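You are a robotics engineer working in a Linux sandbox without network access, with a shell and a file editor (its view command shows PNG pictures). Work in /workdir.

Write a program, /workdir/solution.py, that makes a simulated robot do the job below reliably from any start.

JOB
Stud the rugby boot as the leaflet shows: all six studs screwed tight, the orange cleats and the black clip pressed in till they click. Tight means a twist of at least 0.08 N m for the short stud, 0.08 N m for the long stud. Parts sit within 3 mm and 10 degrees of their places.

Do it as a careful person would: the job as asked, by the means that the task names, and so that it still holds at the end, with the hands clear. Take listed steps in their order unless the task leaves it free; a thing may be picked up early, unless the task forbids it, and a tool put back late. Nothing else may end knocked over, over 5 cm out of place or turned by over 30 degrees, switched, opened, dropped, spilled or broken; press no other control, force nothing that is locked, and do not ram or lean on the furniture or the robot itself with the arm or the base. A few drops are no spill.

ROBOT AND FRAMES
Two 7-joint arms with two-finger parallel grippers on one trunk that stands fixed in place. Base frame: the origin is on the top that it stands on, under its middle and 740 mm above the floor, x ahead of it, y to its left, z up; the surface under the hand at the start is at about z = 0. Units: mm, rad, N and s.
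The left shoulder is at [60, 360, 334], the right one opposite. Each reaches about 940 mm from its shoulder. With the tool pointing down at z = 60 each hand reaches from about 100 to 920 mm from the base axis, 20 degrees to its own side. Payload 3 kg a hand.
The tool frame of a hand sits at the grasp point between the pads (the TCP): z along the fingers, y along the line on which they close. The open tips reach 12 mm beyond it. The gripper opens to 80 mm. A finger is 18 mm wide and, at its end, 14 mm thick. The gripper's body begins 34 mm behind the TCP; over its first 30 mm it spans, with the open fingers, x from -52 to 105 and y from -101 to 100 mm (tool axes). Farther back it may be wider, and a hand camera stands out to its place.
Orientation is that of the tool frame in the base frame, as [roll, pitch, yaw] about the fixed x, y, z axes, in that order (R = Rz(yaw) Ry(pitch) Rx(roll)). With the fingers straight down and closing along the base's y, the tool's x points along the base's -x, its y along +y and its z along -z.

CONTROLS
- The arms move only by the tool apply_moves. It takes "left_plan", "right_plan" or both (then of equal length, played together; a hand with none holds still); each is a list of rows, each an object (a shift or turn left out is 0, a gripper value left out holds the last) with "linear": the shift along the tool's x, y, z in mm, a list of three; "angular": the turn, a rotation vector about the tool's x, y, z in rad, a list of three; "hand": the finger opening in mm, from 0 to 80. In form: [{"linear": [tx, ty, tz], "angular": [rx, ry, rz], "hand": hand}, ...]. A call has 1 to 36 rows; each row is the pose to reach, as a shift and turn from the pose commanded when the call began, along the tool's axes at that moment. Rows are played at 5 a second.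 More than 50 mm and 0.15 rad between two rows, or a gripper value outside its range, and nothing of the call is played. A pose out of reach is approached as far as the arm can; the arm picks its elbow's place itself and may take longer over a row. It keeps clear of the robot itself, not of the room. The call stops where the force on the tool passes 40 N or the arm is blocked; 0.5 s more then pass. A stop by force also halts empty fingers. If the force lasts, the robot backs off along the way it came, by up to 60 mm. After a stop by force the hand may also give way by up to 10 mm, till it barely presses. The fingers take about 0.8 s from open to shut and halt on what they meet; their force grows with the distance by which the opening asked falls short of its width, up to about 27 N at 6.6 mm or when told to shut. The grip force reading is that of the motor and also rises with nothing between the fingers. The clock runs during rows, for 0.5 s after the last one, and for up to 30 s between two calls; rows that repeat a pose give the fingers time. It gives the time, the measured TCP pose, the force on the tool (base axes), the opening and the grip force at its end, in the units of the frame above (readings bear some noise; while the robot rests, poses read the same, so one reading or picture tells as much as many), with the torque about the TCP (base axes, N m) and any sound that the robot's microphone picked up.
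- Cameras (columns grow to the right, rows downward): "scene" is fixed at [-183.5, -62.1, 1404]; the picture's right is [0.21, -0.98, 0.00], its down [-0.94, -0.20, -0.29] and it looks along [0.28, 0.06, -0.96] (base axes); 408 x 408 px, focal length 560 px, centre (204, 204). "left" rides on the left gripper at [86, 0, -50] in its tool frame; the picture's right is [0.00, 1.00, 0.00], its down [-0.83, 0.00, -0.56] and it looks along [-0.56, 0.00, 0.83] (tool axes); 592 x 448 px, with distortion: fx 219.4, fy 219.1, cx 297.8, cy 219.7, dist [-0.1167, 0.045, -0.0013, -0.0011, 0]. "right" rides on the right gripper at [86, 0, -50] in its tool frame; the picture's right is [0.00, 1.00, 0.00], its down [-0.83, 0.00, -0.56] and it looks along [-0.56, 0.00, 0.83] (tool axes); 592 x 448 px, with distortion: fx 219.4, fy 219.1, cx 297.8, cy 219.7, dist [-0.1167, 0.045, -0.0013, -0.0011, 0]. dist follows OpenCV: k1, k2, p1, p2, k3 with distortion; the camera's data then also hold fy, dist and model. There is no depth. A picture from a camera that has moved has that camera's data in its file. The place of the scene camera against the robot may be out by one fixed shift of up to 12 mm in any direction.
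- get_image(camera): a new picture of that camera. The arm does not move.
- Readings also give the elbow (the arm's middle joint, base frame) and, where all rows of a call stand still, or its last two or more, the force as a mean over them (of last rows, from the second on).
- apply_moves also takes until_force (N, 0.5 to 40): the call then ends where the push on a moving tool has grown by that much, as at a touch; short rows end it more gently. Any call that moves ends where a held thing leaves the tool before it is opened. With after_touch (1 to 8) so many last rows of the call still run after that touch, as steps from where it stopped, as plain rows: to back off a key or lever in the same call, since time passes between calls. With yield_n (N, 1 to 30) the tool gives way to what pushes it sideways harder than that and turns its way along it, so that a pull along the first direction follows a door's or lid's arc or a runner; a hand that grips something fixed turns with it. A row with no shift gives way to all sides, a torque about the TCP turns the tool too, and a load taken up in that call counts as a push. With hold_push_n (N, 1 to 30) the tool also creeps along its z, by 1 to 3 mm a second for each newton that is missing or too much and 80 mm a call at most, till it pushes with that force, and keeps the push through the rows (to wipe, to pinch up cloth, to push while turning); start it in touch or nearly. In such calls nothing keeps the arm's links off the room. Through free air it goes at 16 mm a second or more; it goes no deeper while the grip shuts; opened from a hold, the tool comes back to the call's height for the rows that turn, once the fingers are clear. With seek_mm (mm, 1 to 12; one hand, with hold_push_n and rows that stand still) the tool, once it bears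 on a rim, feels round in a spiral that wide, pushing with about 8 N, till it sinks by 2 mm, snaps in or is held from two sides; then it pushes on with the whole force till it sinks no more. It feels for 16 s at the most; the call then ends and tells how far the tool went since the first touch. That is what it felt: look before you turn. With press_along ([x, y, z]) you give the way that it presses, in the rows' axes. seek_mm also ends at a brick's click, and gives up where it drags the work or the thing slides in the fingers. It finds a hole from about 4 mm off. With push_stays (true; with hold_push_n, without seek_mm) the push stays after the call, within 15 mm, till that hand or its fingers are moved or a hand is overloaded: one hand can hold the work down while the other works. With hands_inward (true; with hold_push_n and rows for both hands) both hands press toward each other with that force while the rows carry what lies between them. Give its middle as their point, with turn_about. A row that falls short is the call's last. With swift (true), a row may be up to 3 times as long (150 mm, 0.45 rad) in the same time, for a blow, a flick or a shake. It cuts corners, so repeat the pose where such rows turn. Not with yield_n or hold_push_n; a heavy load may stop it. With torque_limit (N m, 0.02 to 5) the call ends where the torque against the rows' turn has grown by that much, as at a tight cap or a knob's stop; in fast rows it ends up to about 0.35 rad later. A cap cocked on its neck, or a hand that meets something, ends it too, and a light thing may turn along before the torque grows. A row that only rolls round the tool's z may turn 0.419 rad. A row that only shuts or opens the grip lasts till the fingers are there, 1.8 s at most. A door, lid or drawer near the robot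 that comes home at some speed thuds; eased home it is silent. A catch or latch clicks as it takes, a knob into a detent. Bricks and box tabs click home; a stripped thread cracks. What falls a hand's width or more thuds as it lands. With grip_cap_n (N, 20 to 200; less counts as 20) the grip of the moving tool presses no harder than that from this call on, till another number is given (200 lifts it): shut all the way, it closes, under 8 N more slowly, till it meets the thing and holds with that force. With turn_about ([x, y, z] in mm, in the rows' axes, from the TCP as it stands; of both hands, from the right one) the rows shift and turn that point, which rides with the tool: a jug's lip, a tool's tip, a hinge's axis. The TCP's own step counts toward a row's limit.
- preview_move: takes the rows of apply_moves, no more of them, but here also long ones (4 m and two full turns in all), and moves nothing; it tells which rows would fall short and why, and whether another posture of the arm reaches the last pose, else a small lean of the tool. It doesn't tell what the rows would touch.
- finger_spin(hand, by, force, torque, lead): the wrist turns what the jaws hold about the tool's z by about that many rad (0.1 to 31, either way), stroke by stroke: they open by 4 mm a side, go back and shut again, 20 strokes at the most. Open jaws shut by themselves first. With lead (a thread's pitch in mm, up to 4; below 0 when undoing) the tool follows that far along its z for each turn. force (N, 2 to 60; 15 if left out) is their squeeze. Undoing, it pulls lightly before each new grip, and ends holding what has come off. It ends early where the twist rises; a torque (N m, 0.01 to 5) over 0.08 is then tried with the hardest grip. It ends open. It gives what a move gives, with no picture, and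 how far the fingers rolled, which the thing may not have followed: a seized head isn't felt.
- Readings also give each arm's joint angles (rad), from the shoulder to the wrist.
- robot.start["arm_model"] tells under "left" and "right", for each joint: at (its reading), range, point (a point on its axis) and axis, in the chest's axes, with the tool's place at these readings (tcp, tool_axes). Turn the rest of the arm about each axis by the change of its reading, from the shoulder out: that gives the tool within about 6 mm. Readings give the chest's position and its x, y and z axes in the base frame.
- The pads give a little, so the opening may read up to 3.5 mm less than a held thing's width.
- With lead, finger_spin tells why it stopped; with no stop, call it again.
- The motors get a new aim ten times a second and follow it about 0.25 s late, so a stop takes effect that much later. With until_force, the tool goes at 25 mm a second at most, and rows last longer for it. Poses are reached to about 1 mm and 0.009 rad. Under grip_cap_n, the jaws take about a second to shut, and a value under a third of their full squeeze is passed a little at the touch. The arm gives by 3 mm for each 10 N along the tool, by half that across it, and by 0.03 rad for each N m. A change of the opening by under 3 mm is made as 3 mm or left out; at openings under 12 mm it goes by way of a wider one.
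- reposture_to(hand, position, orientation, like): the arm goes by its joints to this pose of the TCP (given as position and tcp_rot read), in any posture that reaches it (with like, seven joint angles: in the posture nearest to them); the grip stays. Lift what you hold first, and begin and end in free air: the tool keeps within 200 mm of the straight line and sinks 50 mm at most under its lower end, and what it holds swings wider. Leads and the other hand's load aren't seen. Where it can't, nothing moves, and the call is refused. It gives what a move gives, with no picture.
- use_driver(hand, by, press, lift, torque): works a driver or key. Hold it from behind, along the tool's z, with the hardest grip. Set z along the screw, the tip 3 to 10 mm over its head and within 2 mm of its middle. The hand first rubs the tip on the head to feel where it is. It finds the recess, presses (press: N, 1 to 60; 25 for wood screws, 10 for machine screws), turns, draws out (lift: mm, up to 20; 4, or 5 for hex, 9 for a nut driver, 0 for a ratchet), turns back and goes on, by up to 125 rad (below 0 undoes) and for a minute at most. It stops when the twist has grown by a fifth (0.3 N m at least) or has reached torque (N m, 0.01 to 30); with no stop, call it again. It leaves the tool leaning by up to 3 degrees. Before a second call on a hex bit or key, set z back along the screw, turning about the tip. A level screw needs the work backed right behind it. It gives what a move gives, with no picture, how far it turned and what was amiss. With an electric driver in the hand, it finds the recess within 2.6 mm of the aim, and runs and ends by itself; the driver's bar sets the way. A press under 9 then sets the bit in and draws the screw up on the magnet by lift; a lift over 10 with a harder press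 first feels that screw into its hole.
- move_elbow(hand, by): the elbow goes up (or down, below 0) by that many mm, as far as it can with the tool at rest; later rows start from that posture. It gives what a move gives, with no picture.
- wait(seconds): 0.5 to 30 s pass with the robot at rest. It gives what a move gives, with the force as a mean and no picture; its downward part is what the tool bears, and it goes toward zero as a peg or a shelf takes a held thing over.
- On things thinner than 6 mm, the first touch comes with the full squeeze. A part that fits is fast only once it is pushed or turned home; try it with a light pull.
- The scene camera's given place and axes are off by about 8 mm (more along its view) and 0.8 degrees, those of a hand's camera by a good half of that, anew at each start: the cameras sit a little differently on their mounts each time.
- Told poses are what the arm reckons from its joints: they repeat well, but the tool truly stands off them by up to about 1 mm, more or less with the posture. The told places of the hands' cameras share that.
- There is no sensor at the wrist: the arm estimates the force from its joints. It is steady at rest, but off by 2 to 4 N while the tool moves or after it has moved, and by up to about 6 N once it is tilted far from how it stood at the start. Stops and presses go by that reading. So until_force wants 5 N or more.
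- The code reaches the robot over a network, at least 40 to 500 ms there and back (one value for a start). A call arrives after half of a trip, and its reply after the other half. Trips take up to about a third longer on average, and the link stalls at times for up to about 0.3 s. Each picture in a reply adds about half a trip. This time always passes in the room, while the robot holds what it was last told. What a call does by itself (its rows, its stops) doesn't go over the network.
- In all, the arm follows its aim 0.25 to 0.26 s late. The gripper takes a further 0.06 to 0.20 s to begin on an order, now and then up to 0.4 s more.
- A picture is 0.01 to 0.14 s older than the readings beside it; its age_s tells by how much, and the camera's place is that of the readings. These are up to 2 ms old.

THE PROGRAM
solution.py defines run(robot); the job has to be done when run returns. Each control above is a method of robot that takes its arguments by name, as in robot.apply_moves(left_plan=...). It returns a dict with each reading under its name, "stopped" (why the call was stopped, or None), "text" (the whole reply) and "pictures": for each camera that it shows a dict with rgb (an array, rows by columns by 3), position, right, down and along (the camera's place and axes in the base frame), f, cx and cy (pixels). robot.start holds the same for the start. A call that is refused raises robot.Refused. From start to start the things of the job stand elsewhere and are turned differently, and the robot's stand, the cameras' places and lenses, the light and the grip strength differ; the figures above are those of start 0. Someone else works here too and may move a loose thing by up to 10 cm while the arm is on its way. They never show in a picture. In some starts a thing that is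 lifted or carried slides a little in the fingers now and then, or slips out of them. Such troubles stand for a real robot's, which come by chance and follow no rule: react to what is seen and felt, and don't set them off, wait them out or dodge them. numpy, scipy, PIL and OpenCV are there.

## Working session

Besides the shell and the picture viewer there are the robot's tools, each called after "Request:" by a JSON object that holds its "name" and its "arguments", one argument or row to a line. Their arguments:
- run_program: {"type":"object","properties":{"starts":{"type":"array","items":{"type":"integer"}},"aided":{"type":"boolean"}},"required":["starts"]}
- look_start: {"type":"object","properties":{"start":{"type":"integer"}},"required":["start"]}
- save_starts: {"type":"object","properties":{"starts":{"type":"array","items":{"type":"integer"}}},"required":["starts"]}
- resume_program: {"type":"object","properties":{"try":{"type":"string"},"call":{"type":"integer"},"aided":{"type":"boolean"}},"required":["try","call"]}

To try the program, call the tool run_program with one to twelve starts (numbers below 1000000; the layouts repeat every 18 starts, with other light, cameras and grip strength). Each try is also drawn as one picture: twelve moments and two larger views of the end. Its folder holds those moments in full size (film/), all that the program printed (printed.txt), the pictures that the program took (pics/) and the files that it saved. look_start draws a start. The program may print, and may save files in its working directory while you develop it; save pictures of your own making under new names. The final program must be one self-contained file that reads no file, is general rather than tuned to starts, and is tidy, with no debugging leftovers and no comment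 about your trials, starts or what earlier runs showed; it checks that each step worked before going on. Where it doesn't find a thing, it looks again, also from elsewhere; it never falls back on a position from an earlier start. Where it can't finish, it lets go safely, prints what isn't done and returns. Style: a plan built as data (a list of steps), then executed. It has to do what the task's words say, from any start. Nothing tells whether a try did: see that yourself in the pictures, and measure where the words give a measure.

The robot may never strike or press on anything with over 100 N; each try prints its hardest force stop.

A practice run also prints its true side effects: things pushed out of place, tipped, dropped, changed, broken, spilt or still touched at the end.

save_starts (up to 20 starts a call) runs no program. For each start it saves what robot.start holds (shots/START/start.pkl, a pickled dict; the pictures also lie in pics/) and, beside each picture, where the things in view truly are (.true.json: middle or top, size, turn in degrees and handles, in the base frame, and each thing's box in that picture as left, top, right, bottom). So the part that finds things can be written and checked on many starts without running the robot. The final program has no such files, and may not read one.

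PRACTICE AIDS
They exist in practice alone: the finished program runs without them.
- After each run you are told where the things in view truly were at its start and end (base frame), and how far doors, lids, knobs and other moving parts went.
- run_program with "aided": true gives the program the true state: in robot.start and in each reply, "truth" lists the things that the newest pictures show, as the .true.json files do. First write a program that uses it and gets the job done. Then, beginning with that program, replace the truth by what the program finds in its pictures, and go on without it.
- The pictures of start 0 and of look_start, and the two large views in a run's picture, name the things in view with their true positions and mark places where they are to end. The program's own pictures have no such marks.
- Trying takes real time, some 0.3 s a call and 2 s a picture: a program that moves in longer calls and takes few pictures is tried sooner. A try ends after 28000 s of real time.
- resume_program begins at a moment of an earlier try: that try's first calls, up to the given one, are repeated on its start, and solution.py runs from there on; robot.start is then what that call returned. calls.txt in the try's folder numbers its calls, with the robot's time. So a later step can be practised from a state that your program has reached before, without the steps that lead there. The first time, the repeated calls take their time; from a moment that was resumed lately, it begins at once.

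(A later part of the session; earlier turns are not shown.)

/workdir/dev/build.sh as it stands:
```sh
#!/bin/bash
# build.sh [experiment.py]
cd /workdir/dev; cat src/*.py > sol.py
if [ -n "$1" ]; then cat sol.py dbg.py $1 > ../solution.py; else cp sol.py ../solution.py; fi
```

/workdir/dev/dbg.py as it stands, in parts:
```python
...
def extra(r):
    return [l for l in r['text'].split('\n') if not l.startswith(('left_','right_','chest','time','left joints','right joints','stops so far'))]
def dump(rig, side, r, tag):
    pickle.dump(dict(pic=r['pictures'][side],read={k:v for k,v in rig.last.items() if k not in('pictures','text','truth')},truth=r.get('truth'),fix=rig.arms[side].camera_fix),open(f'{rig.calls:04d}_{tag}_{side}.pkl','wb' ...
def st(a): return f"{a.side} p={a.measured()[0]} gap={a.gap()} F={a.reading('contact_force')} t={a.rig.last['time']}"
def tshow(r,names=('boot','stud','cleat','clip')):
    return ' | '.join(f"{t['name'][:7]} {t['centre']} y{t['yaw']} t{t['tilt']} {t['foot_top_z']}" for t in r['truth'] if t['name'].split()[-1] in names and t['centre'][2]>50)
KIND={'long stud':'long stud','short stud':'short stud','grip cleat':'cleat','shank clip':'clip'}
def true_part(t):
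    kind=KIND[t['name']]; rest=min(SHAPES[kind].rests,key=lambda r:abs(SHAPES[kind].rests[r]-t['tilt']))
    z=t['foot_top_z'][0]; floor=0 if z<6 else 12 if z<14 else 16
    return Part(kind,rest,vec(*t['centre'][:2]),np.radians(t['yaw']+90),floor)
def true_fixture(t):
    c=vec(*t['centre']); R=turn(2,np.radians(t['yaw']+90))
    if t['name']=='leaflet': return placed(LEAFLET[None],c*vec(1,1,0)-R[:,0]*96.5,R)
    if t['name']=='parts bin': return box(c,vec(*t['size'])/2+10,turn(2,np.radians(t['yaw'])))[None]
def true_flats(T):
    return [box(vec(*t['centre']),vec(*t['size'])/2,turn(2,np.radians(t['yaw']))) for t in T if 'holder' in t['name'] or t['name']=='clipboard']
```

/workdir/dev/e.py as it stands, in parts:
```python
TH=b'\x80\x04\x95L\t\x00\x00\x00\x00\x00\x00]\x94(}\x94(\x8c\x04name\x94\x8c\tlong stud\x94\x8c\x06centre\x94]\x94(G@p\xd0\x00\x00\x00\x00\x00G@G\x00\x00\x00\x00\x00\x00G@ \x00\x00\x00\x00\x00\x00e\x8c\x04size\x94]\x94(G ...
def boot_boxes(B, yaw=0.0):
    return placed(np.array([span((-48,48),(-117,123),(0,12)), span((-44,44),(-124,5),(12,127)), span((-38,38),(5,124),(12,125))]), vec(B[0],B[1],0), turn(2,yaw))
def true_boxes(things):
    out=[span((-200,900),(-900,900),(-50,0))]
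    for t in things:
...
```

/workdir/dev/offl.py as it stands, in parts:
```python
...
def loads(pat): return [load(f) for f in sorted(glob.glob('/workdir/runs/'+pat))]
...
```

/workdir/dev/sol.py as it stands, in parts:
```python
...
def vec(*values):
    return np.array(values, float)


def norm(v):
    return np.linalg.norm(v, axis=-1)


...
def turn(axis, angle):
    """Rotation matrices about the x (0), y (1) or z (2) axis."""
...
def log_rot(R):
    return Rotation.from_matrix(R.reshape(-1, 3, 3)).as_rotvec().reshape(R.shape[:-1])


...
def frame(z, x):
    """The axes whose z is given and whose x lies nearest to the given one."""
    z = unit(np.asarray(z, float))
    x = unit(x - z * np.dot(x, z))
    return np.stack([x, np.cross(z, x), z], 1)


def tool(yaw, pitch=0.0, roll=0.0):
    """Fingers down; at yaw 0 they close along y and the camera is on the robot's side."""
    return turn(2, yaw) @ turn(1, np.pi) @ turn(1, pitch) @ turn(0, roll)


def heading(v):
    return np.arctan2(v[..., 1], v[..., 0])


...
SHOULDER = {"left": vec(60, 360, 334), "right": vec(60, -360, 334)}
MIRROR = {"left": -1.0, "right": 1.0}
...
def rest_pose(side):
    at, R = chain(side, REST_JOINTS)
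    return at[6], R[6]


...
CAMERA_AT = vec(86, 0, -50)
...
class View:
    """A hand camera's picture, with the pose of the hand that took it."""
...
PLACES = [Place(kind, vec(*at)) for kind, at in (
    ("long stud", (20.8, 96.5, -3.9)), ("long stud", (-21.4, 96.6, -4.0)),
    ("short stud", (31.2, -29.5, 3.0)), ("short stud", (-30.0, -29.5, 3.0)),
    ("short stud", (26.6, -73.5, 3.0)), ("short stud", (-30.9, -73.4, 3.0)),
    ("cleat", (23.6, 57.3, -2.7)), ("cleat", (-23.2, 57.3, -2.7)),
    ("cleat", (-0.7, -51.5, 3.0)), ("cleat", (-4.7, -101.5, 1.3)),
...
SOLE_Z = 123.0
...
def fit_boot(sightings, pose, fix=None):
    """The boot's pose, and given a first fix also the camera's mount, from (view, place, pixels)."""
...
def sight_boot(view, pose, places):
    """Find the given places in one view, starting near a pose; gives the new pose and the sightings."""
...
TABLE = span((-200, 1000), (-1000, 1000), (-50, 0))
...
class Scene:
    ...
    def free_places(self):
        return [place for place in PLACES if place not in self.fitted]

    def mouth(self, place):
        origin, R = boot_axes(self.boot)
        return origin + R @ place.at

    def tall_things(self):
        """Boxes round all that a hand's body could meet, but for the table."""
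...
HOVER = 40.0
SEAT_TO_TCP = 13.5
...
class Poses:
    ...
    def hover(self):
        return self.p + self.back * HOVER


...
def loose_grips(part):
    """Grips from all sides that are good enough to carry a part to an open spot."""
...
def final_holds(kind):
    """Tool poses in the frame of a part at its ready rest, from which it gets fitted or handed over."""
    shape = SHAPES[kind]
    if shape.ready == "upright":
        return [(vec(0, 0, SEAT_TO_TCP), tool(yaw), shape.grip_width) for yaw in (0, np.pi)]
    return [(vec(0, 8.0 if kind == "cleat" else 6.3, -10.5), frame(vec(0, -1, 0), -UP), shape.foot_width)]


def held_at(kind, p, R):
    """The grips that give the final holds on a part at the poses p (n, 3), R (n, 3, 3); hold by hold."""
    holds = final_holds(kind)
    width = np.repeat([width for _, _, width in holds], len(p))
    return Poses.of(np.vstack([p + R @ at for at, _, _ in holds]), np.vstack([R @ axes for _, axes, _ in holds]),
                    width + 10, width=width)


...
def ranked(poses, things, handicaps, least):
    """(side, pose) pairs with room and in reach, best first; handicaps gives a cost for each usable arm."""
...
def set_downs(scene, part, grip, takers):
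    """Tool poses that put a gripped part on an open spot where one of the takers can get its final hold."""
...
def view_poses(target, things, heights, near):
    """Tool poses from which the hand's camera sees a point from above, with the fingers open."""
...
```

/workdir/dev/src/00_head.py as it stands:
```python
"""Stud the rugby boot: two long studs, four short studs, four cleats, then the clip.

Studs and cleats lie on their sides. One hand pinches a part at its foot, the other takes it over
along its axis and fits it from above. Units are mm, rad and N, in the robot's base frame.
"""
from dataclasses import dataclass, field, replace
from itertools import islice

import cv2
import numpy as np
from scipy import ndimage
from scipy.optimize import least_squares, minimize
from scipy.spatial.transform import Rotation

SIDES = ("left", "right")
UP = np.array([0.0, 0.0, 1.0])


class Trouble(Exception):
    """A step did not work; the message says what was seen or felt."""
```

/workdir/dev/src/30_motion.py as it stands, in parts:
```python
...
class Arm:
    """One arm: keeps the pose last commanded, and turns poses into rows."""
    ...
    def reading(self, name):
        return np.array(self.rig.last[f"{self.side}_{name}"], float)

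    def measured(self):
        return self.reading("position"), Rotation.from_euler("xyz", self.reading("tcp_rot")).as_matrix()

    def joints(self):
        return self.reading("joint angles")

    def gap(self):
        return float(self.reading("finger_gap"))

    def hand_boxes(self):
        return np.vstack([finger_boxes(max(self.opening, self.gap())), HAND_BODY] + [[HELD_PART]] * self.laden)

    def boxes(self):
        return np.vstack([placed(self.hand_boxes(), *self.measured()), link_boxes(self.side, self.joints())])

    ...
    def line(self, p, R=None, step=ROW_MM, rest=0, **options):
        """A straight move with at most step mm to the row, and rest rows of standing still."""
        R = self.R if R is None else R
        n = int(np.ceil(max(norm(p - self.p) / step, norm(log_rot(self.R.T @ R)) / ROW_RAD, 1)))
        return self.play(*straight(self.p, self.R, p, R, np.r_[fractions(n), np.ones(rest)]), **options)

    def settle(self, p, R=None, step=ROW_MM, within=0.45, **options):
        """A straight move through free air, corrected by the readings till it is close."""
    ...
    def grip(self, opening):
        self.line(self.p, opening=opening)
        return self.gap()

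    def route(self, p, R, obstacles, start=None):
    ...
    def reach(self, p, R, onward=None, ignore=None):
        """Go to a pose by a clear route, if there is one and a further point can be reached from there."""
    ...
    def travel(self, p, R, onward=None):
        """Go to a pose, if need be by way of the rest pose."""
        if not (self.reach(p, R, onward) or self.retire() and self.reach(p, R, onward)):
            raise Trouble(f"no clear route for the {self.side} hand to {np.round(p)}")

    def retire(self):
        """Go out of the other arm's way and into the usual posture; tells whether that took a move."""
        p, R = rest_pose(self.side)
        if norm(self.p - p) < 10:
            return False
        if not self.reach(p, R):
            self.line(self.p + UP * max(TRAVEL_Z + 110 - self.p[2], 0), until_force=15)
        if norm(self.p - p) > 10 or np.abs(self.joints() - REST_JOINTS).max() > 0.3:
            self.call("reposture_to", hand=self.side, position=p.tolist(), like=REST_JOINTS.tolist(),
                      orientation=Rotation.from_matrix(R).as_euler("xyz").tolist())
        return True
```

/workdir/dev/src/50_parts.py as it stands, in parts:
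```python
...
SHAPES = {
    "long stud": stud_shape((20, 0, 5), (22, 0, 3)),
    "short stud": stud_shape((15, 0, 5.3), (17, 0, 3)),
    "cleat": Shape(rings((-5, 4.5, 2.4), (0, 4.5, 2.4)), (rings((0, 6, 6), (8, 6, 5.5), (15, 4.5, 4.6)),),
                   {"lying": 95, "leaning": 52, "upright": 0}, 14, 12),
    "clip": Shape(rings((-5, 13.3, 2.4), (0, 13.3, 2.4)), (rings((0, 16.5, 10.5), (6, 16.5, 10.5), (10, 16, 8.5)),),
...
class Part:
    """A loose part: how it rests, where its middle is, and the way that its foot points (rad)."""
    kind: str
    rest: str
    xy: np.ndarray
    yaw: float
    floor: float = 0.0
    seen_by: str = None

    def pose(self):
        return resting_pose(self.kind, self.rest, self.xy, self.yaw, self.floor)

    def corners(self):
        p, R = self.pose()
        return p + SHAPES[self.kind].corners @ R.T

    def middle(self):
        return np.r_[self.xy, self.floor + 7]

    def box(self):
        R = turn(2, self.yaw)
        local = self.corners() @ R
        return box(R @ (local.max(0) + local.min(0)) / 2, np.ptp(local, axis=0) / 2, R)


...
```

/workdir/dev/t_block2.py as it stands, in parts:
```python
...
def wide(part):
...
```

```bash
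cd /workdir/dev; cat > src/70_rig.py <<'E'


# ---------------------------------------------------------------- the robot and what it knows

EITHER = {"left": 0.0, "right": 0.0}


class Rig:
    def __init__(self, robot):
        self.robot, self.last = robot, robot.start
        self.scene = Scene()
        self.arms = {side: Arm(self, side) for side in SIDES}

    def call(self, name, **arguments):
        self.last = getattr(self.robot, name)(**arguments)
        return self.last

    def other(self, arm):
        return self.arms[opposite(arm.side)]

    def use(self, side):
        """An arm, with the other one out of its way."""
        self.arms[opposite(side)].retire()
        return self.arms[side]

    def obstacles(self, arm, ignore=None):
        return np.array([TABLE, *self.scene.things(ignore), *self.other(arm).boxes()])

    def look(self, arm):
        arm.line(arm.p)
        return View(self.robot.get_image(camera=arm.side)["pictures"][arm.side], arm)

    def favouring_the_busy_arm(self):
        return {side: 1.0 * arm.resting() for side, arm in self.arms.items()}

    def go(self, options, hover=False, opening=False, ignore=None):
        """Bring a hand to the first of the (side, pose) options that it can reach, or to a short way before it."""
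        failed = []
        for side, pose in islice(options, 400):
            if any(side == s and norm(pose.p - q.p) < 40 and norm(log_rot(q.R.T @ pose.R)) < 0.12 for s, q in failed):
                continue
            arm = self.use(side)
            if opening:
                arm.grip(pose.opening)
            aim = (pose.hover(), pose.R, pose.p, ignore) if hover else (pose.p, pose.R)
            if arm.reach(*aim) or len(failed) % 3 == 1 and arm.retire() and arm.reach(*aim):
                return arm, pose
            failed.append((side, pose))
            if len(failed) > 10:
                break
        return None, None


def opposite(side):
    return SIDES[side == "left"]
E
cat > src/80_handle.py <<'E'


# ---------------------------------------------------------------- getting a part into the hand

HANDOVER_AT = vec(330, 0, 300)
PAD_GIVE = 1.5


def check_held(arm, width, slack=2.5):
    """Raise unless the fingers stand as far apart as the part between them is wide."""
    if abs(arm.gap() + PAD_GIVE - width) > slack or arm.gap() < 1.5:
        raise Trouble(f"the {arm.side} fingers stand {arm.gap():.1f} mm apart on a part {width:.0f} mm wide")


def pick(rig, arm, part, grip, exact):
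    """From just before a grip: look again, then take the part and lift it. False if it lies elsewhere."""
    seen = confirm(rig, arm, part)
    if not seen:
        return False
    spin = turn(2, (seen.yaw - part.yaw) * exact)
    p, R = seen.middle() + spin @ (grip.p - part.middle()), spin @ grip.R
    rig.scene.parts.remove(part)
    try:
        arm.line(p + grip.back * 20, R)
        arm.settle(p, R, until_force=12)
        arm.grip(0)
        check_held(arm, grip.width, 2.5 if exact else 0.45 * grip.width)
    except Trouble:
        arm.grip(grip.opening)
        arm.line(p + grip.back * HOVER, R)
        rig.scene.parts.append(replace(seen, seen_by=None))
        raise
    arm.laden, width = True, arm.gap() + PAD_GIVE
    arm.line(p + grip.back * HOVER, step=12)
    check_held(arm, width, 4.0)
    return True


def relocate(rig, part, takers):
    """Carry a part to an open spot; False if no hand has room to grip it."""
    scene, things = rig.scene, rig.scene.things(part)
    downs = {}

    def options():
        for side, grip in ranked(loose_grips(part), things, {**rig.favouring_the_busy_arm()}, 0.1):
            yield side, grip

    arm, grip = rig.go(options(), hover=True, opening=True, ignore=part)
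    if not arm:
        return False
    spots = ranked(set_downs(scene, part, grip, takers), things, {arm.side: 0.0}, 4)
    spots = chained([next(spots)], spots)
    if pick(rig, arm, part, grip, exact=False):
        width = arm.gap() + PAD_GIVE
        _, down = rig.go(spots, hover=True)
        if down is None:
            raise Trouble(f"no open spot in reach for the {part.kind}")
        check_held(arm, width, 4.0)
        set_down(arm, down, width)
        moved = down.R @ grip.R.T
        scene.parts.append(Part(part.kind, SHAPES[part.kind].ready, (down.p + moved @ (part.middle() - grip.p))[:2],
                                part.yaw + heading(moved[:, 0]), staged=True))
    return True


def set_down(arm, down, width):
    arm.line(down.p + down.back * 12)
    arm.line(down.p, step=4, until_force=7)
    arm.grip(width + 12)
    arm.laden = False
    arm.line(down.hover(), step=15)


def hand_over(rig, giver, kind):
    """Pass a part that is pinched at its foot to the other hand, which takes it along its axis."""
    taker, shape, s = rig.other(giver), SHAPES[kind], MIRROR[giver.side]
    R = frame(vec(0, s, -1), vec(0, -s, -1))
    at, axes, _ = final_holds(kind)[0]
    seat = HANDOVER_AT - R @ axes.T @ at
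    grip = frame(R[:, 0], R[:, 2]) @ turn(2, s * np.pi / (2 if kind == "cleat" else 6))
    p = seat - grip[:, 2] * SEAT_TO_TCP
    taker.grip(shape.grip_width + 10)
    giver.travel(HANDOVER_AT, R)
    giver.settle(HANDOVER_AT, R)
    check_held(giver, shape.foot_width)
    taker.travel(p - grip[:, 2] * 50, grip)
    taker.line(p - grip[:, 2] * 20)
    taker.settle(p, until_force=12)
    taker.grip(0)
    check_held(taker, shape.grip_width)
    giver.grip(shape.foot_width + 14)
    giver.laden, taker.laden = False, True
    taker.line(p - grip[:, 2] * 60, step=20)
    giver.retire()
    check_held(taker, shape.grip_width)
    return taker


def fitters(rig, place):
    """The arms that can work at a place, each with a cost that grows as it nears its own base."""
    distances = {side: norm((rig.scene.mouth(place) - SHOULDER[side])[:2]) for side in SIDES}
    return {side: max(400 - r, 0) / 25 for side, r in distances.items() if r > 325}


def fetch(rig, place):
    """Get a part for a place into a hand, ready to be fitted; gives that arm."""
    scene, shape = rig.scene, SHAPES[place.kind]
    takers = {side if shape.ready == "upright" else opposite(side): cost for side, cost in fitters(rig, place).items()}
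    for _ in range(12):
        part = choose(rig, place.kind)
        if part.seen_by is None:
            inspect(rig, part, rig.favouring_the_busy_arm())
            continue
        holds = held_at(part.kind, *(v[None] for v in part.pose()))
        options = list(ranked(holds, scene.things(part), takers, 6)) if part.rest == shape.ready else []
        if options and options[0][0] != part.seen_by:
            inspect(rig, part, {options[0][0]: 0.0})
            continue
        arm, grip = rig.go(options, hover=True, opening=True, ignore=part)
        if arm:
            if pick(rig, arm, part, grip, exact=True):
                return arm if shape.ready == "upright" else hand_over(rig, arm, part.kind)
        elif not relocate(rig, part, takers):
            make_room(rig, part)
    raise Trouble(f"no {place.kind} could be taken")
E
python3 - <<'E'
p='/workdir/dev/src/30_motion.py'; s=open(p).read()
s=s.replace('''        p, R = rest_pose(self.side)
        if norm(self.p - p) < 10:
            return False
''','''        if self.resting():
            return False
        p, R = rest_pose(self.side)
''').replace("if norm(self.p - p) > 10 or np.abs","if not self.resting() or np.abs")
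s=s.replace('''    def hand_boxes(self):''','''    def resting(self):
        return norm(self.p - rest_pose(self.side)[0]) < 10

    def hand_boxes(self):''')
s=s.replace('''        self.line(self.p, opening=opening)
        return self.gap()
''','''        if abs(opening - self.opening) >= 3:
            self.line(self.p, opening=opening)
''')
open(p,'w').write(s)
p='/workdir/dev/src/00_head.py'; s=open(p).read()
s=s.replace("from itertools import islice","from itertools import chain as chained, islice"); open(p,'w').write(s)
p='/workdir/dev/src/50_parts.py'; s=open(p).read()
s=s.replace("    seen_by: str = None\n","    seen_by: str = None\n    staged: bool = False\n"); open(p,'w').write(s)
E
cat > stubs.py <<'E'
# ---- truth stubs for perception
def _note(rig,r):
    T=r.get('truth') or []; rig.T=getattr(rig,'T',[]); rig.lastT=T
    for t in T:
        if t['name'] not in KIND: rig.T=[x for x in rig.T if x['name']!=t['name']]+[t]
    return T
_call=Rig.call
def call(s,name,**k):
    r=_call(s,name,**k); s.calls=getattr(s,'calls',0)+1
    if r['stopped'] or extra(r): print('   reply',s.calls,name,[e[:120] for e in extra(r)])
    return r
Rig.call=call
def look(s,arm,tag=None):
    import inspect as I
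    tag=tag or I.stack()[1].function
    arm.line(arm.p); r=s.robot.get_image(camera=arm.side); s.calls+=1; _note(s,r); dump(s,arm.side,r,tag)
    v=View(r['pictures'][arm.side],arm); v.r=r; return v
Rig.look=look
def loose(T): return [true_part(t) for t in T if t['name'] in KIND and t['centre'][2]<40]
def merge(rig,parts):
    for p in parts:
        rig.scene.parts=[q for q in rig.scene.parts if not(q.kind==p.kind and norm(q.xy-p.xy)<8)]+[p]
def sync(rig):
    S=rig.scene; S.fixtures={t['name']:true_fixture(t) for t in rig.T if t['name'] in('leaflet','parts bin')}; S.flats=true_flats(rig.T)
def true_start(rig,T=None):
    rig.calls=0; _note(rig,rig.robot.start); merge(rig,loose(rig.lastT))
    if T: _note(rig,dict(truth=T)); merge(rig,loose(T))
    B=[t for t in rig.T if 'boot' in t['name']][0]['centre']; S=rig.scene; S.boot=vec(B[0],B[1],SOLE_Z,0,0,0); S.jig=S.boot.copy(); sync(rig)
def campose(cam,yaw,pitch):
    R=tool(yaw,pitch); return vec(*cam)-R@CAMERA_AT,R
def calibrate(rig,side):
    arm=rig.use(side); s=MIRROR[side]; pose=rig.scene.boot; B=pose[:3]*vec(1,1,0); S=[]
    for off,yaw,pitch in (((-30,0,260),0,0.3),((0,-30*s,250),s*1.57,0.2),((30,0,260),s*3.1,0.2),((60,0,280),0,0.45)):
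        arm.travel(*campose(B+off,yaw,pitch)); S+=sight_boot(rig.look(arm),pose,PLACES)[1]
    rig.scene.boot,arm.camera_fix,seen=fit_boot(S,pose,np.zeros(6)); print('calib',rig.scene.boot,repr(arm.camera_fix),len(seen))
def survey(rig):
    S=rig.scene; S.parts=[]
    for side in SIDES:
        for x in (-120,100):
            t=vec(S.jig[0]+x,S.jig[1]-MIRROR[side]*170,0)
            arm,_=rig.go(ranked(view_poses(t,S.tall_things(),(260,300),rig.arms[side].R),S.things(),{side:0},10))
            if arm: rig.look(arm); merge(rig,loose(rig.lastT))
    sync(rig); print('survey',len(S.parts))
def choose(rig,kind):
    if not any(p.kind==kind for p in rig.scene.parts): survey(rig)
    return min((p for p in rig.scene.parts if p.kind==kind),key=lambda p:(not p.staged,p.seen_by is None,getattr(rig,'prefer',lambda p:0)(p)))
def inspect(rig,part,handicaps):
    S=rig.scene
    arm,_=rig.go(ranked(view_poses(part.middle(),S.tall_things(),(125,150,185,230),rig.arms[min(handicaps,key=handicaps.get)].R),S.things(),handicaps,10))
    rig.look(arm); S.parts.remove(part)
    c=[p for p in loose(rig.lastT) if p.kind==part.kind and norm(p.xy-part.xy)<15]
    print('inspect',arm.side,part,'->',c,rig.last['time'])
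    if c: S.parts.append(replace(c[0],seen_by=arm.side,staged=part.staged))
    else: survey(rig)
def confirm(rig,arm,part):
    rig.look(arm); c=[p for p in loose(rig.lastT) if p.kind==part.kind and norm(p.xy-part.xy)<3]
    print('confirm',st(arm),arm.joints(),c)
    if not c: part.seen_by=None; return None
    return c[0]
def make_room(rig,part): raise Trouble('no room')
E
cat > e_cleat.py <<'E'
def over(rig,arm,place):
    S=rig.scene; R=tool(MIRROR[arm.side]*np.pi/2+S.boot[5]/100)
    arm.travel(S.mouth(place)+70*UP-45*R[:,0],R); v=rig.look(arm)
    S.boot,seen=sight_boot(v,S.boot,S.free_places()); print('boot',S.boot,len(seen))
    R=tool(MIRROR[arm.side]*np.pi/2+S.boot[5]/100); m=S.mouth(place)
    arm.settle(m+UP*(SEAT_TO_TCP+5+4),R); rig.look(arm); return m
def press(rig,arm,place):
    m=over(rig,arm,place); print('over',st(arm),rig.calls)
    for z in (19,18,17,16,15,14,13,12,11,10,9,8,7,6):
        r=arm.line(m+UP*z,rest=2); F=arm.reading('contact_force'); print(z,arm.measured()[0]-m,F,arm.gap())
        if 'click' in r['text'] or F[2]>26: break
    v=rig.look(arm); print(tshow(v.r))
    arm.grip(SHAPES[place.kind].grip_width+9); arm.laden=False; arm.line(m+UP*60); rig.scene.fitted.append(place); v=rig.look(arm); print(tshow(v.r))
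def run(robot):
    rig=Rig(robot); true_start(rig,pickle.loads(TH)); rig.prefer=lambda p:p.xy[0]
    calibrate(rig,'left'); calibrate(rig,'right')
    for k in (6,9,10):
        arm=fetch(rig,PLACES[k]); press(rig,arm,PLACES[k])
E
cat th.py stubs.py e_cleat.py > e.py; ./build.sh e.py
```

```text
(no output)
```

Request:
{"name": "run_program", "arguments": {
  "starts": [4],
  "aided": true
}}

```text
start 4: the program crashed; ended at 346 s after 281 calls; force stops 0; side effects: none; picture: runs/019_start4/film.png
truly, at the start (base frame, mm): long stud middle [269.0, 46.0, 8.0], turned 121.0 degrees; long stud middle [245.0, -13.0, 8.0], turned 58.0 degrees; short stud middle [278.0, 239.0, 8.0], turned -116.0 degrees; short stud middle [474.0, 89.0, 8.0], turned -94.0 degrees; short stud middle [440.0, 12.0, 8.0], turned -123.0 degrees; short stud middle [387.0, 306.0, 8.0], turned -27.0 degrees; grip cleat middle [477.0, -216.0, 6.0], turned -136.0 degrees; grip cleat middle [266.0, -201.0, 6.0], turned 52.0 degrees; grip cleat middle [449.0, -39.0, 6.0], turned -142.0 degrees; grip cleat middle [174.0, -70.0, 6.0], turned 149.0 degrees; shank clip middle [237.0, -86.0, 8.0], turned 30.0 degrees; parts bin middle [601.0, 395.0, 63.0], turned -87.0 degrees; leaflet middle [619.0, -25.0, 133.0], turned -91.0 degrees; stud holder middle [366.0, 185.0, 8.0], turned -90.0 degrees; cleat holder middle [366.0, -290.0, 8.0], turned -90.0 degrees
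truly, at the end (base frame, mm): long stud middle [269.0, 46.0, 8.0], turned 121.0 degrees; long stud middle [245.0, -13.0, 8.0], turned 58.0 degrees; short stud middle [278.0, 239.0, 8.0], turned -116.0 degrees; short stud middle [474.0, 89.0, 8.0], turned -94.0 degrees; short stud middle [440.0, 12.0, 8.0], turned -123.0 degrees; short stud middle [387.0, 306.0, 8.0], turned -27.0 degrees; grip cleat middle [477.0, -216.0, 6.0], turned -136.0 degrees; grip cleat middle [160.0, -25.0, 6.0], turned 168.0 degrees; grip cleat middle [449.0, -39.0, 6.0], turned -142.0 degrees; grip cleat middle [380.0, 8.0, 125.0], turned -90.0 degrees; shank clip middle [237.0, -86.0, 8.0], turned 30.0 degrees; rugby boot middle [356.0, -50.0, 79.0], turned -90.0 degrees; stud holder middle [366.0, 185.0, 8.0], turned -90.0 degrees; cleat holder middle [366.0, -290.0, 8.0], turned -90.0 degrees; parts bin middle [601.0, 395.0, 63.0], turned -87.0 degrees; leaflet middle [619.0, -25.0, 133.0], turned -91.0 degrees
=38.9 F=[ 2.4 -0.4 -0.2] t=227.7 [ 0.84  0.45  0.43  2.37 -0.47  0.4  -1.52] []
inspect left Part(kind='cleat', rest='lying', xy=array([ 174., -124.]), yaw=np.float64(2.443460952792061), floor=0, seen_by=None, staged=True) -> [] 231.8
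survey 10
inspect left Part(kind='cleat', rest='lying', xy=array([ 178., -202.]), yaw=np.float64(2.478367537831948), floor=0, seen_by=None, staged=False) -> [Part(kind='cleat', rest='lying', xy=array([ 178., -202.]), yaw=np.float64(2.478367537831948), floor=0, seen_by=None, staged=False)] 282.6
confirm left p=[ 177.3 -200.5   53.4] gap=38.9 F=[ 1.9 -0.4  1.4] t=300.6 [ 0.75  0.64  0.57  2.12 -0.68  0.49  0.24] [Part(kind='cleat', rest='lying', xy=array([ 178., -202.]), yaw=np.float64(2.478367537831948), floor=0, seen_by=None, staged=False)]
inspect left Part(kind='cleat', rest='lying', xy=array([175.61, -24.67]), yaw=np.float64(0.34906585039886595), floor=0.0, seen_by=None, staged=True) -> [Part(kind='cleat', rest='lying', xy=array([176., -24.]), yaw=np.float64(0.33161255787892263), floor=0, seen_by=None, staged=False)] 320.5
inspect right Part(kind='cleat', rest='lying', xy=array([176., -24.]), yaw=np.float64(0.33161255787892263), floor=0, seen_by='left', staged=True) -> [Part(kind='cleat', rest='lying', xy=array([176., -24.]), yaw=np.float64(0.33161255787892263), floor=0, seen_by=None, staged=False)] 332.0
confirm right p=[191.  -18.   56.2] gap=23.8 F=[-0.1  1.2  2.9] t=336.9 [ 0.07  0.37  0.91  2.71 -1.25  0.35 -1.33] [Part(kind='cleat', rest='lying', xy=array([176., -24.]), yaw=np.float64(0.33161255787892263), floor=0, seen_by=None, staged=False)]
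Traceback (most recent call last):
  File "solution.py", line 1164, in run
    arm=fetch(rig,PLACES[k]); press(rig,arm,PLACES[k])
  File "solution.py", line 1059, in fetch
    if pick(rig, arm, part, grip, exact=True):
       ~~~~^^^^^^^^^^^^^^^^^^^^^^^^^^^^^^^^^^
  File "solution.py", line 965, in pick
    check_held(arm, grip.width, 2.5 if exact else 0.45 * grip.width)
    ~~~~~~~~~~^^^^^^^^^^^^^^^^^^^^^^^^^^^^^^^^^^^^^^^^^^^^^^^^^^^^^^
  File "solution.py", line 950, in check_held
    raise Trouble(f"the {arm.side} fingers stand {arm.gap():.1f} mm apart on a part {width:.0f} mm wide")
<run_path>.Trouble: the right fingers stand 0.0 mm apart on a part 14 mm wide
```

```bash
cd /workdir/runs; cat $(ls -d * | tail -1)/printed.txt | sed 's/np.float64//g; s/array//g' | cut -c1-260
```

```text
calib [355.68 -49.55 123.39   0.36   0.47   0.37] ([ 2.12, -0.02, -9.04,  0.91,  0.49, -0.9 ]) 42
calib [355.16 -49.11 123.05   0.11  -0.04   0.02] ([ 2.25,  4.57,  1.49, -0.26,  0.36,  0.52]) 42
inspect right Part(kind='cleat', rest='lying', xy=([174., -70.]), yaw=(4.171336912266447), floor=0, seen_by=None, staged=False) -> [Part(kind='cleat', rest='lying', xy=([174., -70.]), yaw=(4.171336912266447), floor=0, seen_by=None, staged=False)] 58.1
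confirm right p=[166.5 -82.1  55.4] gap=24.0 F=[0.4 0.  2. ] t=63.3 [ 0.58  0.09  0.55  2.96 -0.22  0.19  0.32] [Part(kind='cleat', rest='lying', xy=([174., -70.]), yaw=(4.171336912266447), floor=0, seen_by=None, staged=False)]
boot [355.47 -49.6  122.95   0.05   0.01   0.33] 5
over left p=[379.    7.9 142.6] gap=11.7 F=[ 2.1 -1.3 -0.6] t=102.2 63
19 [ 0.22  0.12 18.72] [ 2.2 -0.5 -0.9] 11.7
18 [ 0.62 -0.08 18.12] [ 3.  -1.   0.3] 11.7
17 [ 0.32 -0.38 17.42] [ 2.9 -1.4 -0.6] 11.7
16 [ 0.62 -0.48 16.32] [ 2.1 -1.6 -0.3] 11.7
15 [ 0.12 -0.28 15.52] [ 2.  -2.2 -0.1] 11.7
14 [ 0.42 -0.38 15.22] [ 2.  -1.8  1.7] 11.7
13 [ 0.52 -0.38 15.02] [ 1.9 -1.6  3.5] 11.7
12 [ 1.02 -0.38 15.02] [ 1.1 -0.8  5.9] 11.7
11 [ 1.22 -0.58 14.72] [ 1.2 -0.3  8. ] 11.7
10 [ 1.12 -0.78 14.62] [ 2.   1.2 10.5] 11.7
9 [ 1.62 -0.88 14.42] [ 2.3  1.5 12.7] 11.7
8 [ 1.52 -1.08 14.42] [ 2.2  1.1 12.6] 11.7
   reply 76 apply_moves ['heard: snap']
7 [ 1.92 -0.98 13.82] [ 3.   1.6 14.8] 11.7
6 [ 2.32 -1.08 13.82] [ 3.3  0.1 16.6] 11.7
grip cl [381.0, 8.0, 125.0] y-90.0 t2 [115.0, 135.0] | rugby b [356.0, -50.0, 79.0] y-90.0 t1 [31.0, 127.0]
grip cl [380.0, 8.0, 125.0] y-90.0 t0 [115.0, 135.0] | rugby b [356.0, -50.0, 79.0] y-90.0 t0 [31.0, 126.0]
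inspect left Part(kind='cleat', rest='lying', xy=([ 266., -201.]), yaw=(2.478367537831948), floor=0, seen_by=None, staged=False) -> [Part(kind='cleat', rest='lying', xy=([ 266., -201.]), yaw=(2.478367537831948), floor=0, seen_by=None, staged=False)] 130.8
confirm left p=[ 267.  -200.3   54.3] gap=38.5 F=[ 2.4 -1.3 -0.5] t=138.4 [ 0.56  0.74  0.68  1.99 -0.95  0.71 -1.27] [Part(kind='cleat', rest='lying', xy=([ 266., -201.]), yaw=(2.478367537831948), floor=0, seen_by=None, staged=False)]
inspect left Part(kind='cleat', rest='lying', xy=([ 174.41, -124.64]), yaw=(2.443460952792061), floor=0.0, seen_by=None, staged=True) -> [Part(kind='cleat', rest='lying', xy=([ 174., -123.]), yaw=(2.426007660272118), floor=0, seen_by=None, staged=False)] 156.9
confirm left p=[ 178.3 -123.4   53.2] gap=38.9 F=[ 0.8 -1.3  0.1] t=185.3 [ 0.84  0.45  0.43  2.37 -0.49  0.4  -1.52] [Part(kind='cleat', rest='lying', xy=([ 174., -123.]), yaw=(2.426007660272118), floor=0, seen_by=None, staged=False)]
inspect left Part(kind='cleat', rest='lying', xy=([ 174.34, -124.53]), yaw=(2.443460952792061), floor=0.0, seen_by=None, staged=True) -> [Part(kind='cleat', rest='lying', xy=([ 174., -124.]), yaw=(2.443460952792061), floor=0, seen_by=None, staged=False)] 200.9
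confirm left p=[ 172.4 -123.1   54.6] gap=38.9 F=[ 2.4 -0.4 -0.2] t=227.7 [ 0.84  0.45  0.43  2.37 -0.47  0.4  -1.52] []
inspect left Part(kind='cleat', rest='lying', xy=([ 174., -124.]), yaw=(2.443460952792061), floor=0, seen_by=None, staged=True) -> [] 231.8
survey 10
inspect left Part(kind='cleat', rest='lying', xy=([ 178., -202.]), yaw=(2.478367537831948), floor=0, seen_by=None, staged=False) -> [Part(kind='cleat', rest='lying', xy=([ 178., -202.]), yaw=(2.478367537831948), floor=0, seen_by=None, staged=False)] 282.6
confirm left p=[ 177.3 -200.5   53.4] gap=38.9 F=[ 1.9 -0.4  1.4] t=300.6 [ 0.75  0.64  0.57  2.12 -0.68  0.49  0.24] [Part(kind='cleat', rest='lying', xy=([ 178., -202.]), yaw=(2.478367537831948), floor=0, seen_by=None, staged=False)]
inspect left Part(kind='cleat', rest='lying', xy=([175.61, -24.67]), yaw=(0.34906585039886595), floor=0.0, seen_by=None, staged=True) -> [Part(kind='cleat', rest='lying', xy=([176., -24.]), yaw=(0.33161255787892263), floor=0, seen_by=None, staged=False)] 320.5
inspect right Part(kind='cleat', rest='lying', xy=([176., -24.]), yaw=(0.33161255787892263), floor=0, seen_by='left', staged=True) -> [Part(kind='cleat', rest='lying', xy=([176., -24.]), yaw=(0.33161255787892263), floor=0, seen_by=None, staged=False)] 332.0
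confirm right p=[191.  -18.   56.2] gap=23.8 F=[-0.1  1.2  2.9] t=336.9 [ 0.07  0.37  0.91  2.71 -1.25  0.35 -1.33] [Part(kind='cleat', rest='lying', xy=([176., -24.]), yaw=(0.33161255787892263), floor=0, seen_by=None, staged=False)]
Traceback (most recent call last):
  File "solution.py", line 1164, in run
    arm=fetch(rig,PLACES[k]); press(rig,arm,PLACES[k])
  File "solution.py", line 1059, in fetch
    if pick(rig, arm, part, grip, exact=True):
       ~~~~^^^^^^^^^^^^^^^^^^^^^^^^^^^^^^^^^^
  File "solution.py", line 965, in pick
    check_held(arm, grip.width, 2.5 if exact else 0.45 * grip.width)
    ~~~~~~~~~~^^^^^^^^^^^^^^^^^^^^^^^^^^^^^^^^^^^^^^^^^^^^^^^^^^^^^^
  File "solution.py", line 950, in check_held
    raise Trouble(f"the {arm.side} fingers stand {arm.gap():.1f} mm apart on a part {width:.0f} mm wide")
<run_path>.Trouble: the right fingers stand 0.0 mm apart on a part 14 mm wide
```

```bash
cd /workdir/dev; ls -la . src; cat build.sh; wc -l src/*.py
```

```text
.:
total 212
drwxr-xr-x 3 agent agent  4096 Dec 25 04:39 .
drwxr-xr-x 7 agent agent  4096 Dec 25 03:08 ..
-rw-r--r-- 1 agent agent  2146 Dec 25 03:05 ba1.py
-rw-r--r-- 1 agent agent  1884 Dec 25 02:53 base.py
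-rwxr-xr-x 1 agent agent   172 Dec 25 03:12 build.sh
-rw-r--r-- 1 agent agent  3055 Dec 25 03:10 cam.py
-rw-r--r-- 1 agent agent  1678 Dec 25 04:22 dbg.py
-rw-r--r-- 1 agent agent 10531 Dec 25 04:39 e.py
-rw-r--r-- 1 agent agent   176 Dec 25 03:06 e0r.npy
-rw-r--r-- 1 agent agent  1091 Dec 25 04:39 e_cleat.py
-rw-r--r-- 1 agent agent   968 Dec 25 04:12 e_geo.py
-rw-r--r-- 1 agent agent  3064 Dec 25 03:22 e_hand.py
-rw-r--r-- 1 agent agent  9133 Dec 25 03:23 e_hand2.py
-rw-r--r-- 1 agent agent   817 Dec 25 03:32 e_jig.py
-rw-r--r-- 1 agent agent  1025 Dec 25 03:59 e_leaf.py
-rw-r--r-- 1 agent agent   989 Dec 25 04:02 e_leaf2.py
-rw-r--r-- 1 agent agent   572 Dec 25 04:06 e_leaf3.py
-rw-r--r-- 1 agent agent  1354 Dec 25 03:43 e_probe.py
-rw-r--r-- 1 agent agent  2176 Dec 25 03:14 e_survey.py
-rw-r--r-- 1 agent agent  2053 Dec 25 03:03 ex.py
-rw-r--r-- 1 agent agent   532 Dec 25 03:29 inhand.py
-rw-r--r-- 1 agent agent  2427 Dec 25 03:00 kin.py
-rw-r--r-- 1 agent agent   790 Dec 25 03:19 layouts.py
-rw-r--r-- 1 agent agent  4311 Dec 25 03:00 lib.py
-rw-r--r-- 1 agent agent   914 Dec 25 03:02 mont.py
-rw-r--r-- 1 agent agent  3303 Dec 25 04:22 offl.py
-rw-r--r-- 1 agent agent 48311 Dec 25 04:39 sol.py
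drwxr-xr-x 2 agent agent  4096 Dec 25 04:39 src
-rw-r--r-- 1 agent agent  3301 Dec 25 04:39 stubs.py
-rw-r--r-- 1 agent agent  1038 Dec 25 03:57 t_block.py
-rw-r--r-- 1 agent agent  2221 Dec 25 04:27 t_block2.py
-rw-r--r-- 1 agent agent  1435 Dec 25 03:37 t_boot.py
-rw-r--r-- 1 agent agent  1106 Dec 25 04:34 t_grip.py
-rw-r--r-- 1 agent agent   691 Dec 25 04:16 t_x.py
-rw-r--r-- 1 agent agent  6139 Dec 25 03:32 th.py
-rw-r--r-- 1 agent agent  2627 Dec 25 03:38 truthrig.py

src:
total 80
drwxr-xr-x 2 agent agent 4096 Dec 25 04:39 .
drwxr-xr-x 3 agent agent 4096 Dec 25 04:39 ..
-rw-r--r-- 1 agent agent  688 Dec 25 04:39 00_head.py
-rw-r--r-- 1 agent agent 3480 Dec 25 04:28 10_geom.py
-rw-r--r-- 1 agent agent 5294 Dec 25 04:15 20_kin.py
-rw-r--r-- 1 agent agent 8758 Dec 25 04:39 30_motion.py
-rw-r--r-- 1 agent agent 3530 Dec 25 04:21 40_view.py
-rw-r--r-- 1 agent agent 6013 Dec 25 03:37 45_boot.py
-rw-r--r-- 1 agent agent 2799 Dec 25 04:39 50_parts.py
-rw-r--r-- 1 agent agent 2204 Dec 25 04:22 60_scene.py
-rw-r--r-- 1 agent agent 8559 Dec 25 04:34 65_plan.py
-rw-r--r-- 1 agent agent 1941 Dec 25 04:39 70_rig.py
-rw-r--r-- 1 agent agent 5045 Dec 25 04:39 80_handle.py
#!/bin/bash
# build.sh [experiment.py]
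cd /workdir/dev; cat src/*.py > sol.py
if [ -n "$1" ]; then cat sol.py dbg.py $1 > ../solution.py; else cp sol.py ../solution.py; fi
   21 src/00_head.py
  105 src/10_geom.py
  108 src/20_kin.py
  170 src/30_motion.py
   74 src/40_view.py
  111 src/45_boot.py
   78 src/50_parts.py
   48 src/60_scene.py
  168 src/65_plan.py
   55 src/70_rig.py
  125 src/80_handle.py
 1063 total
```

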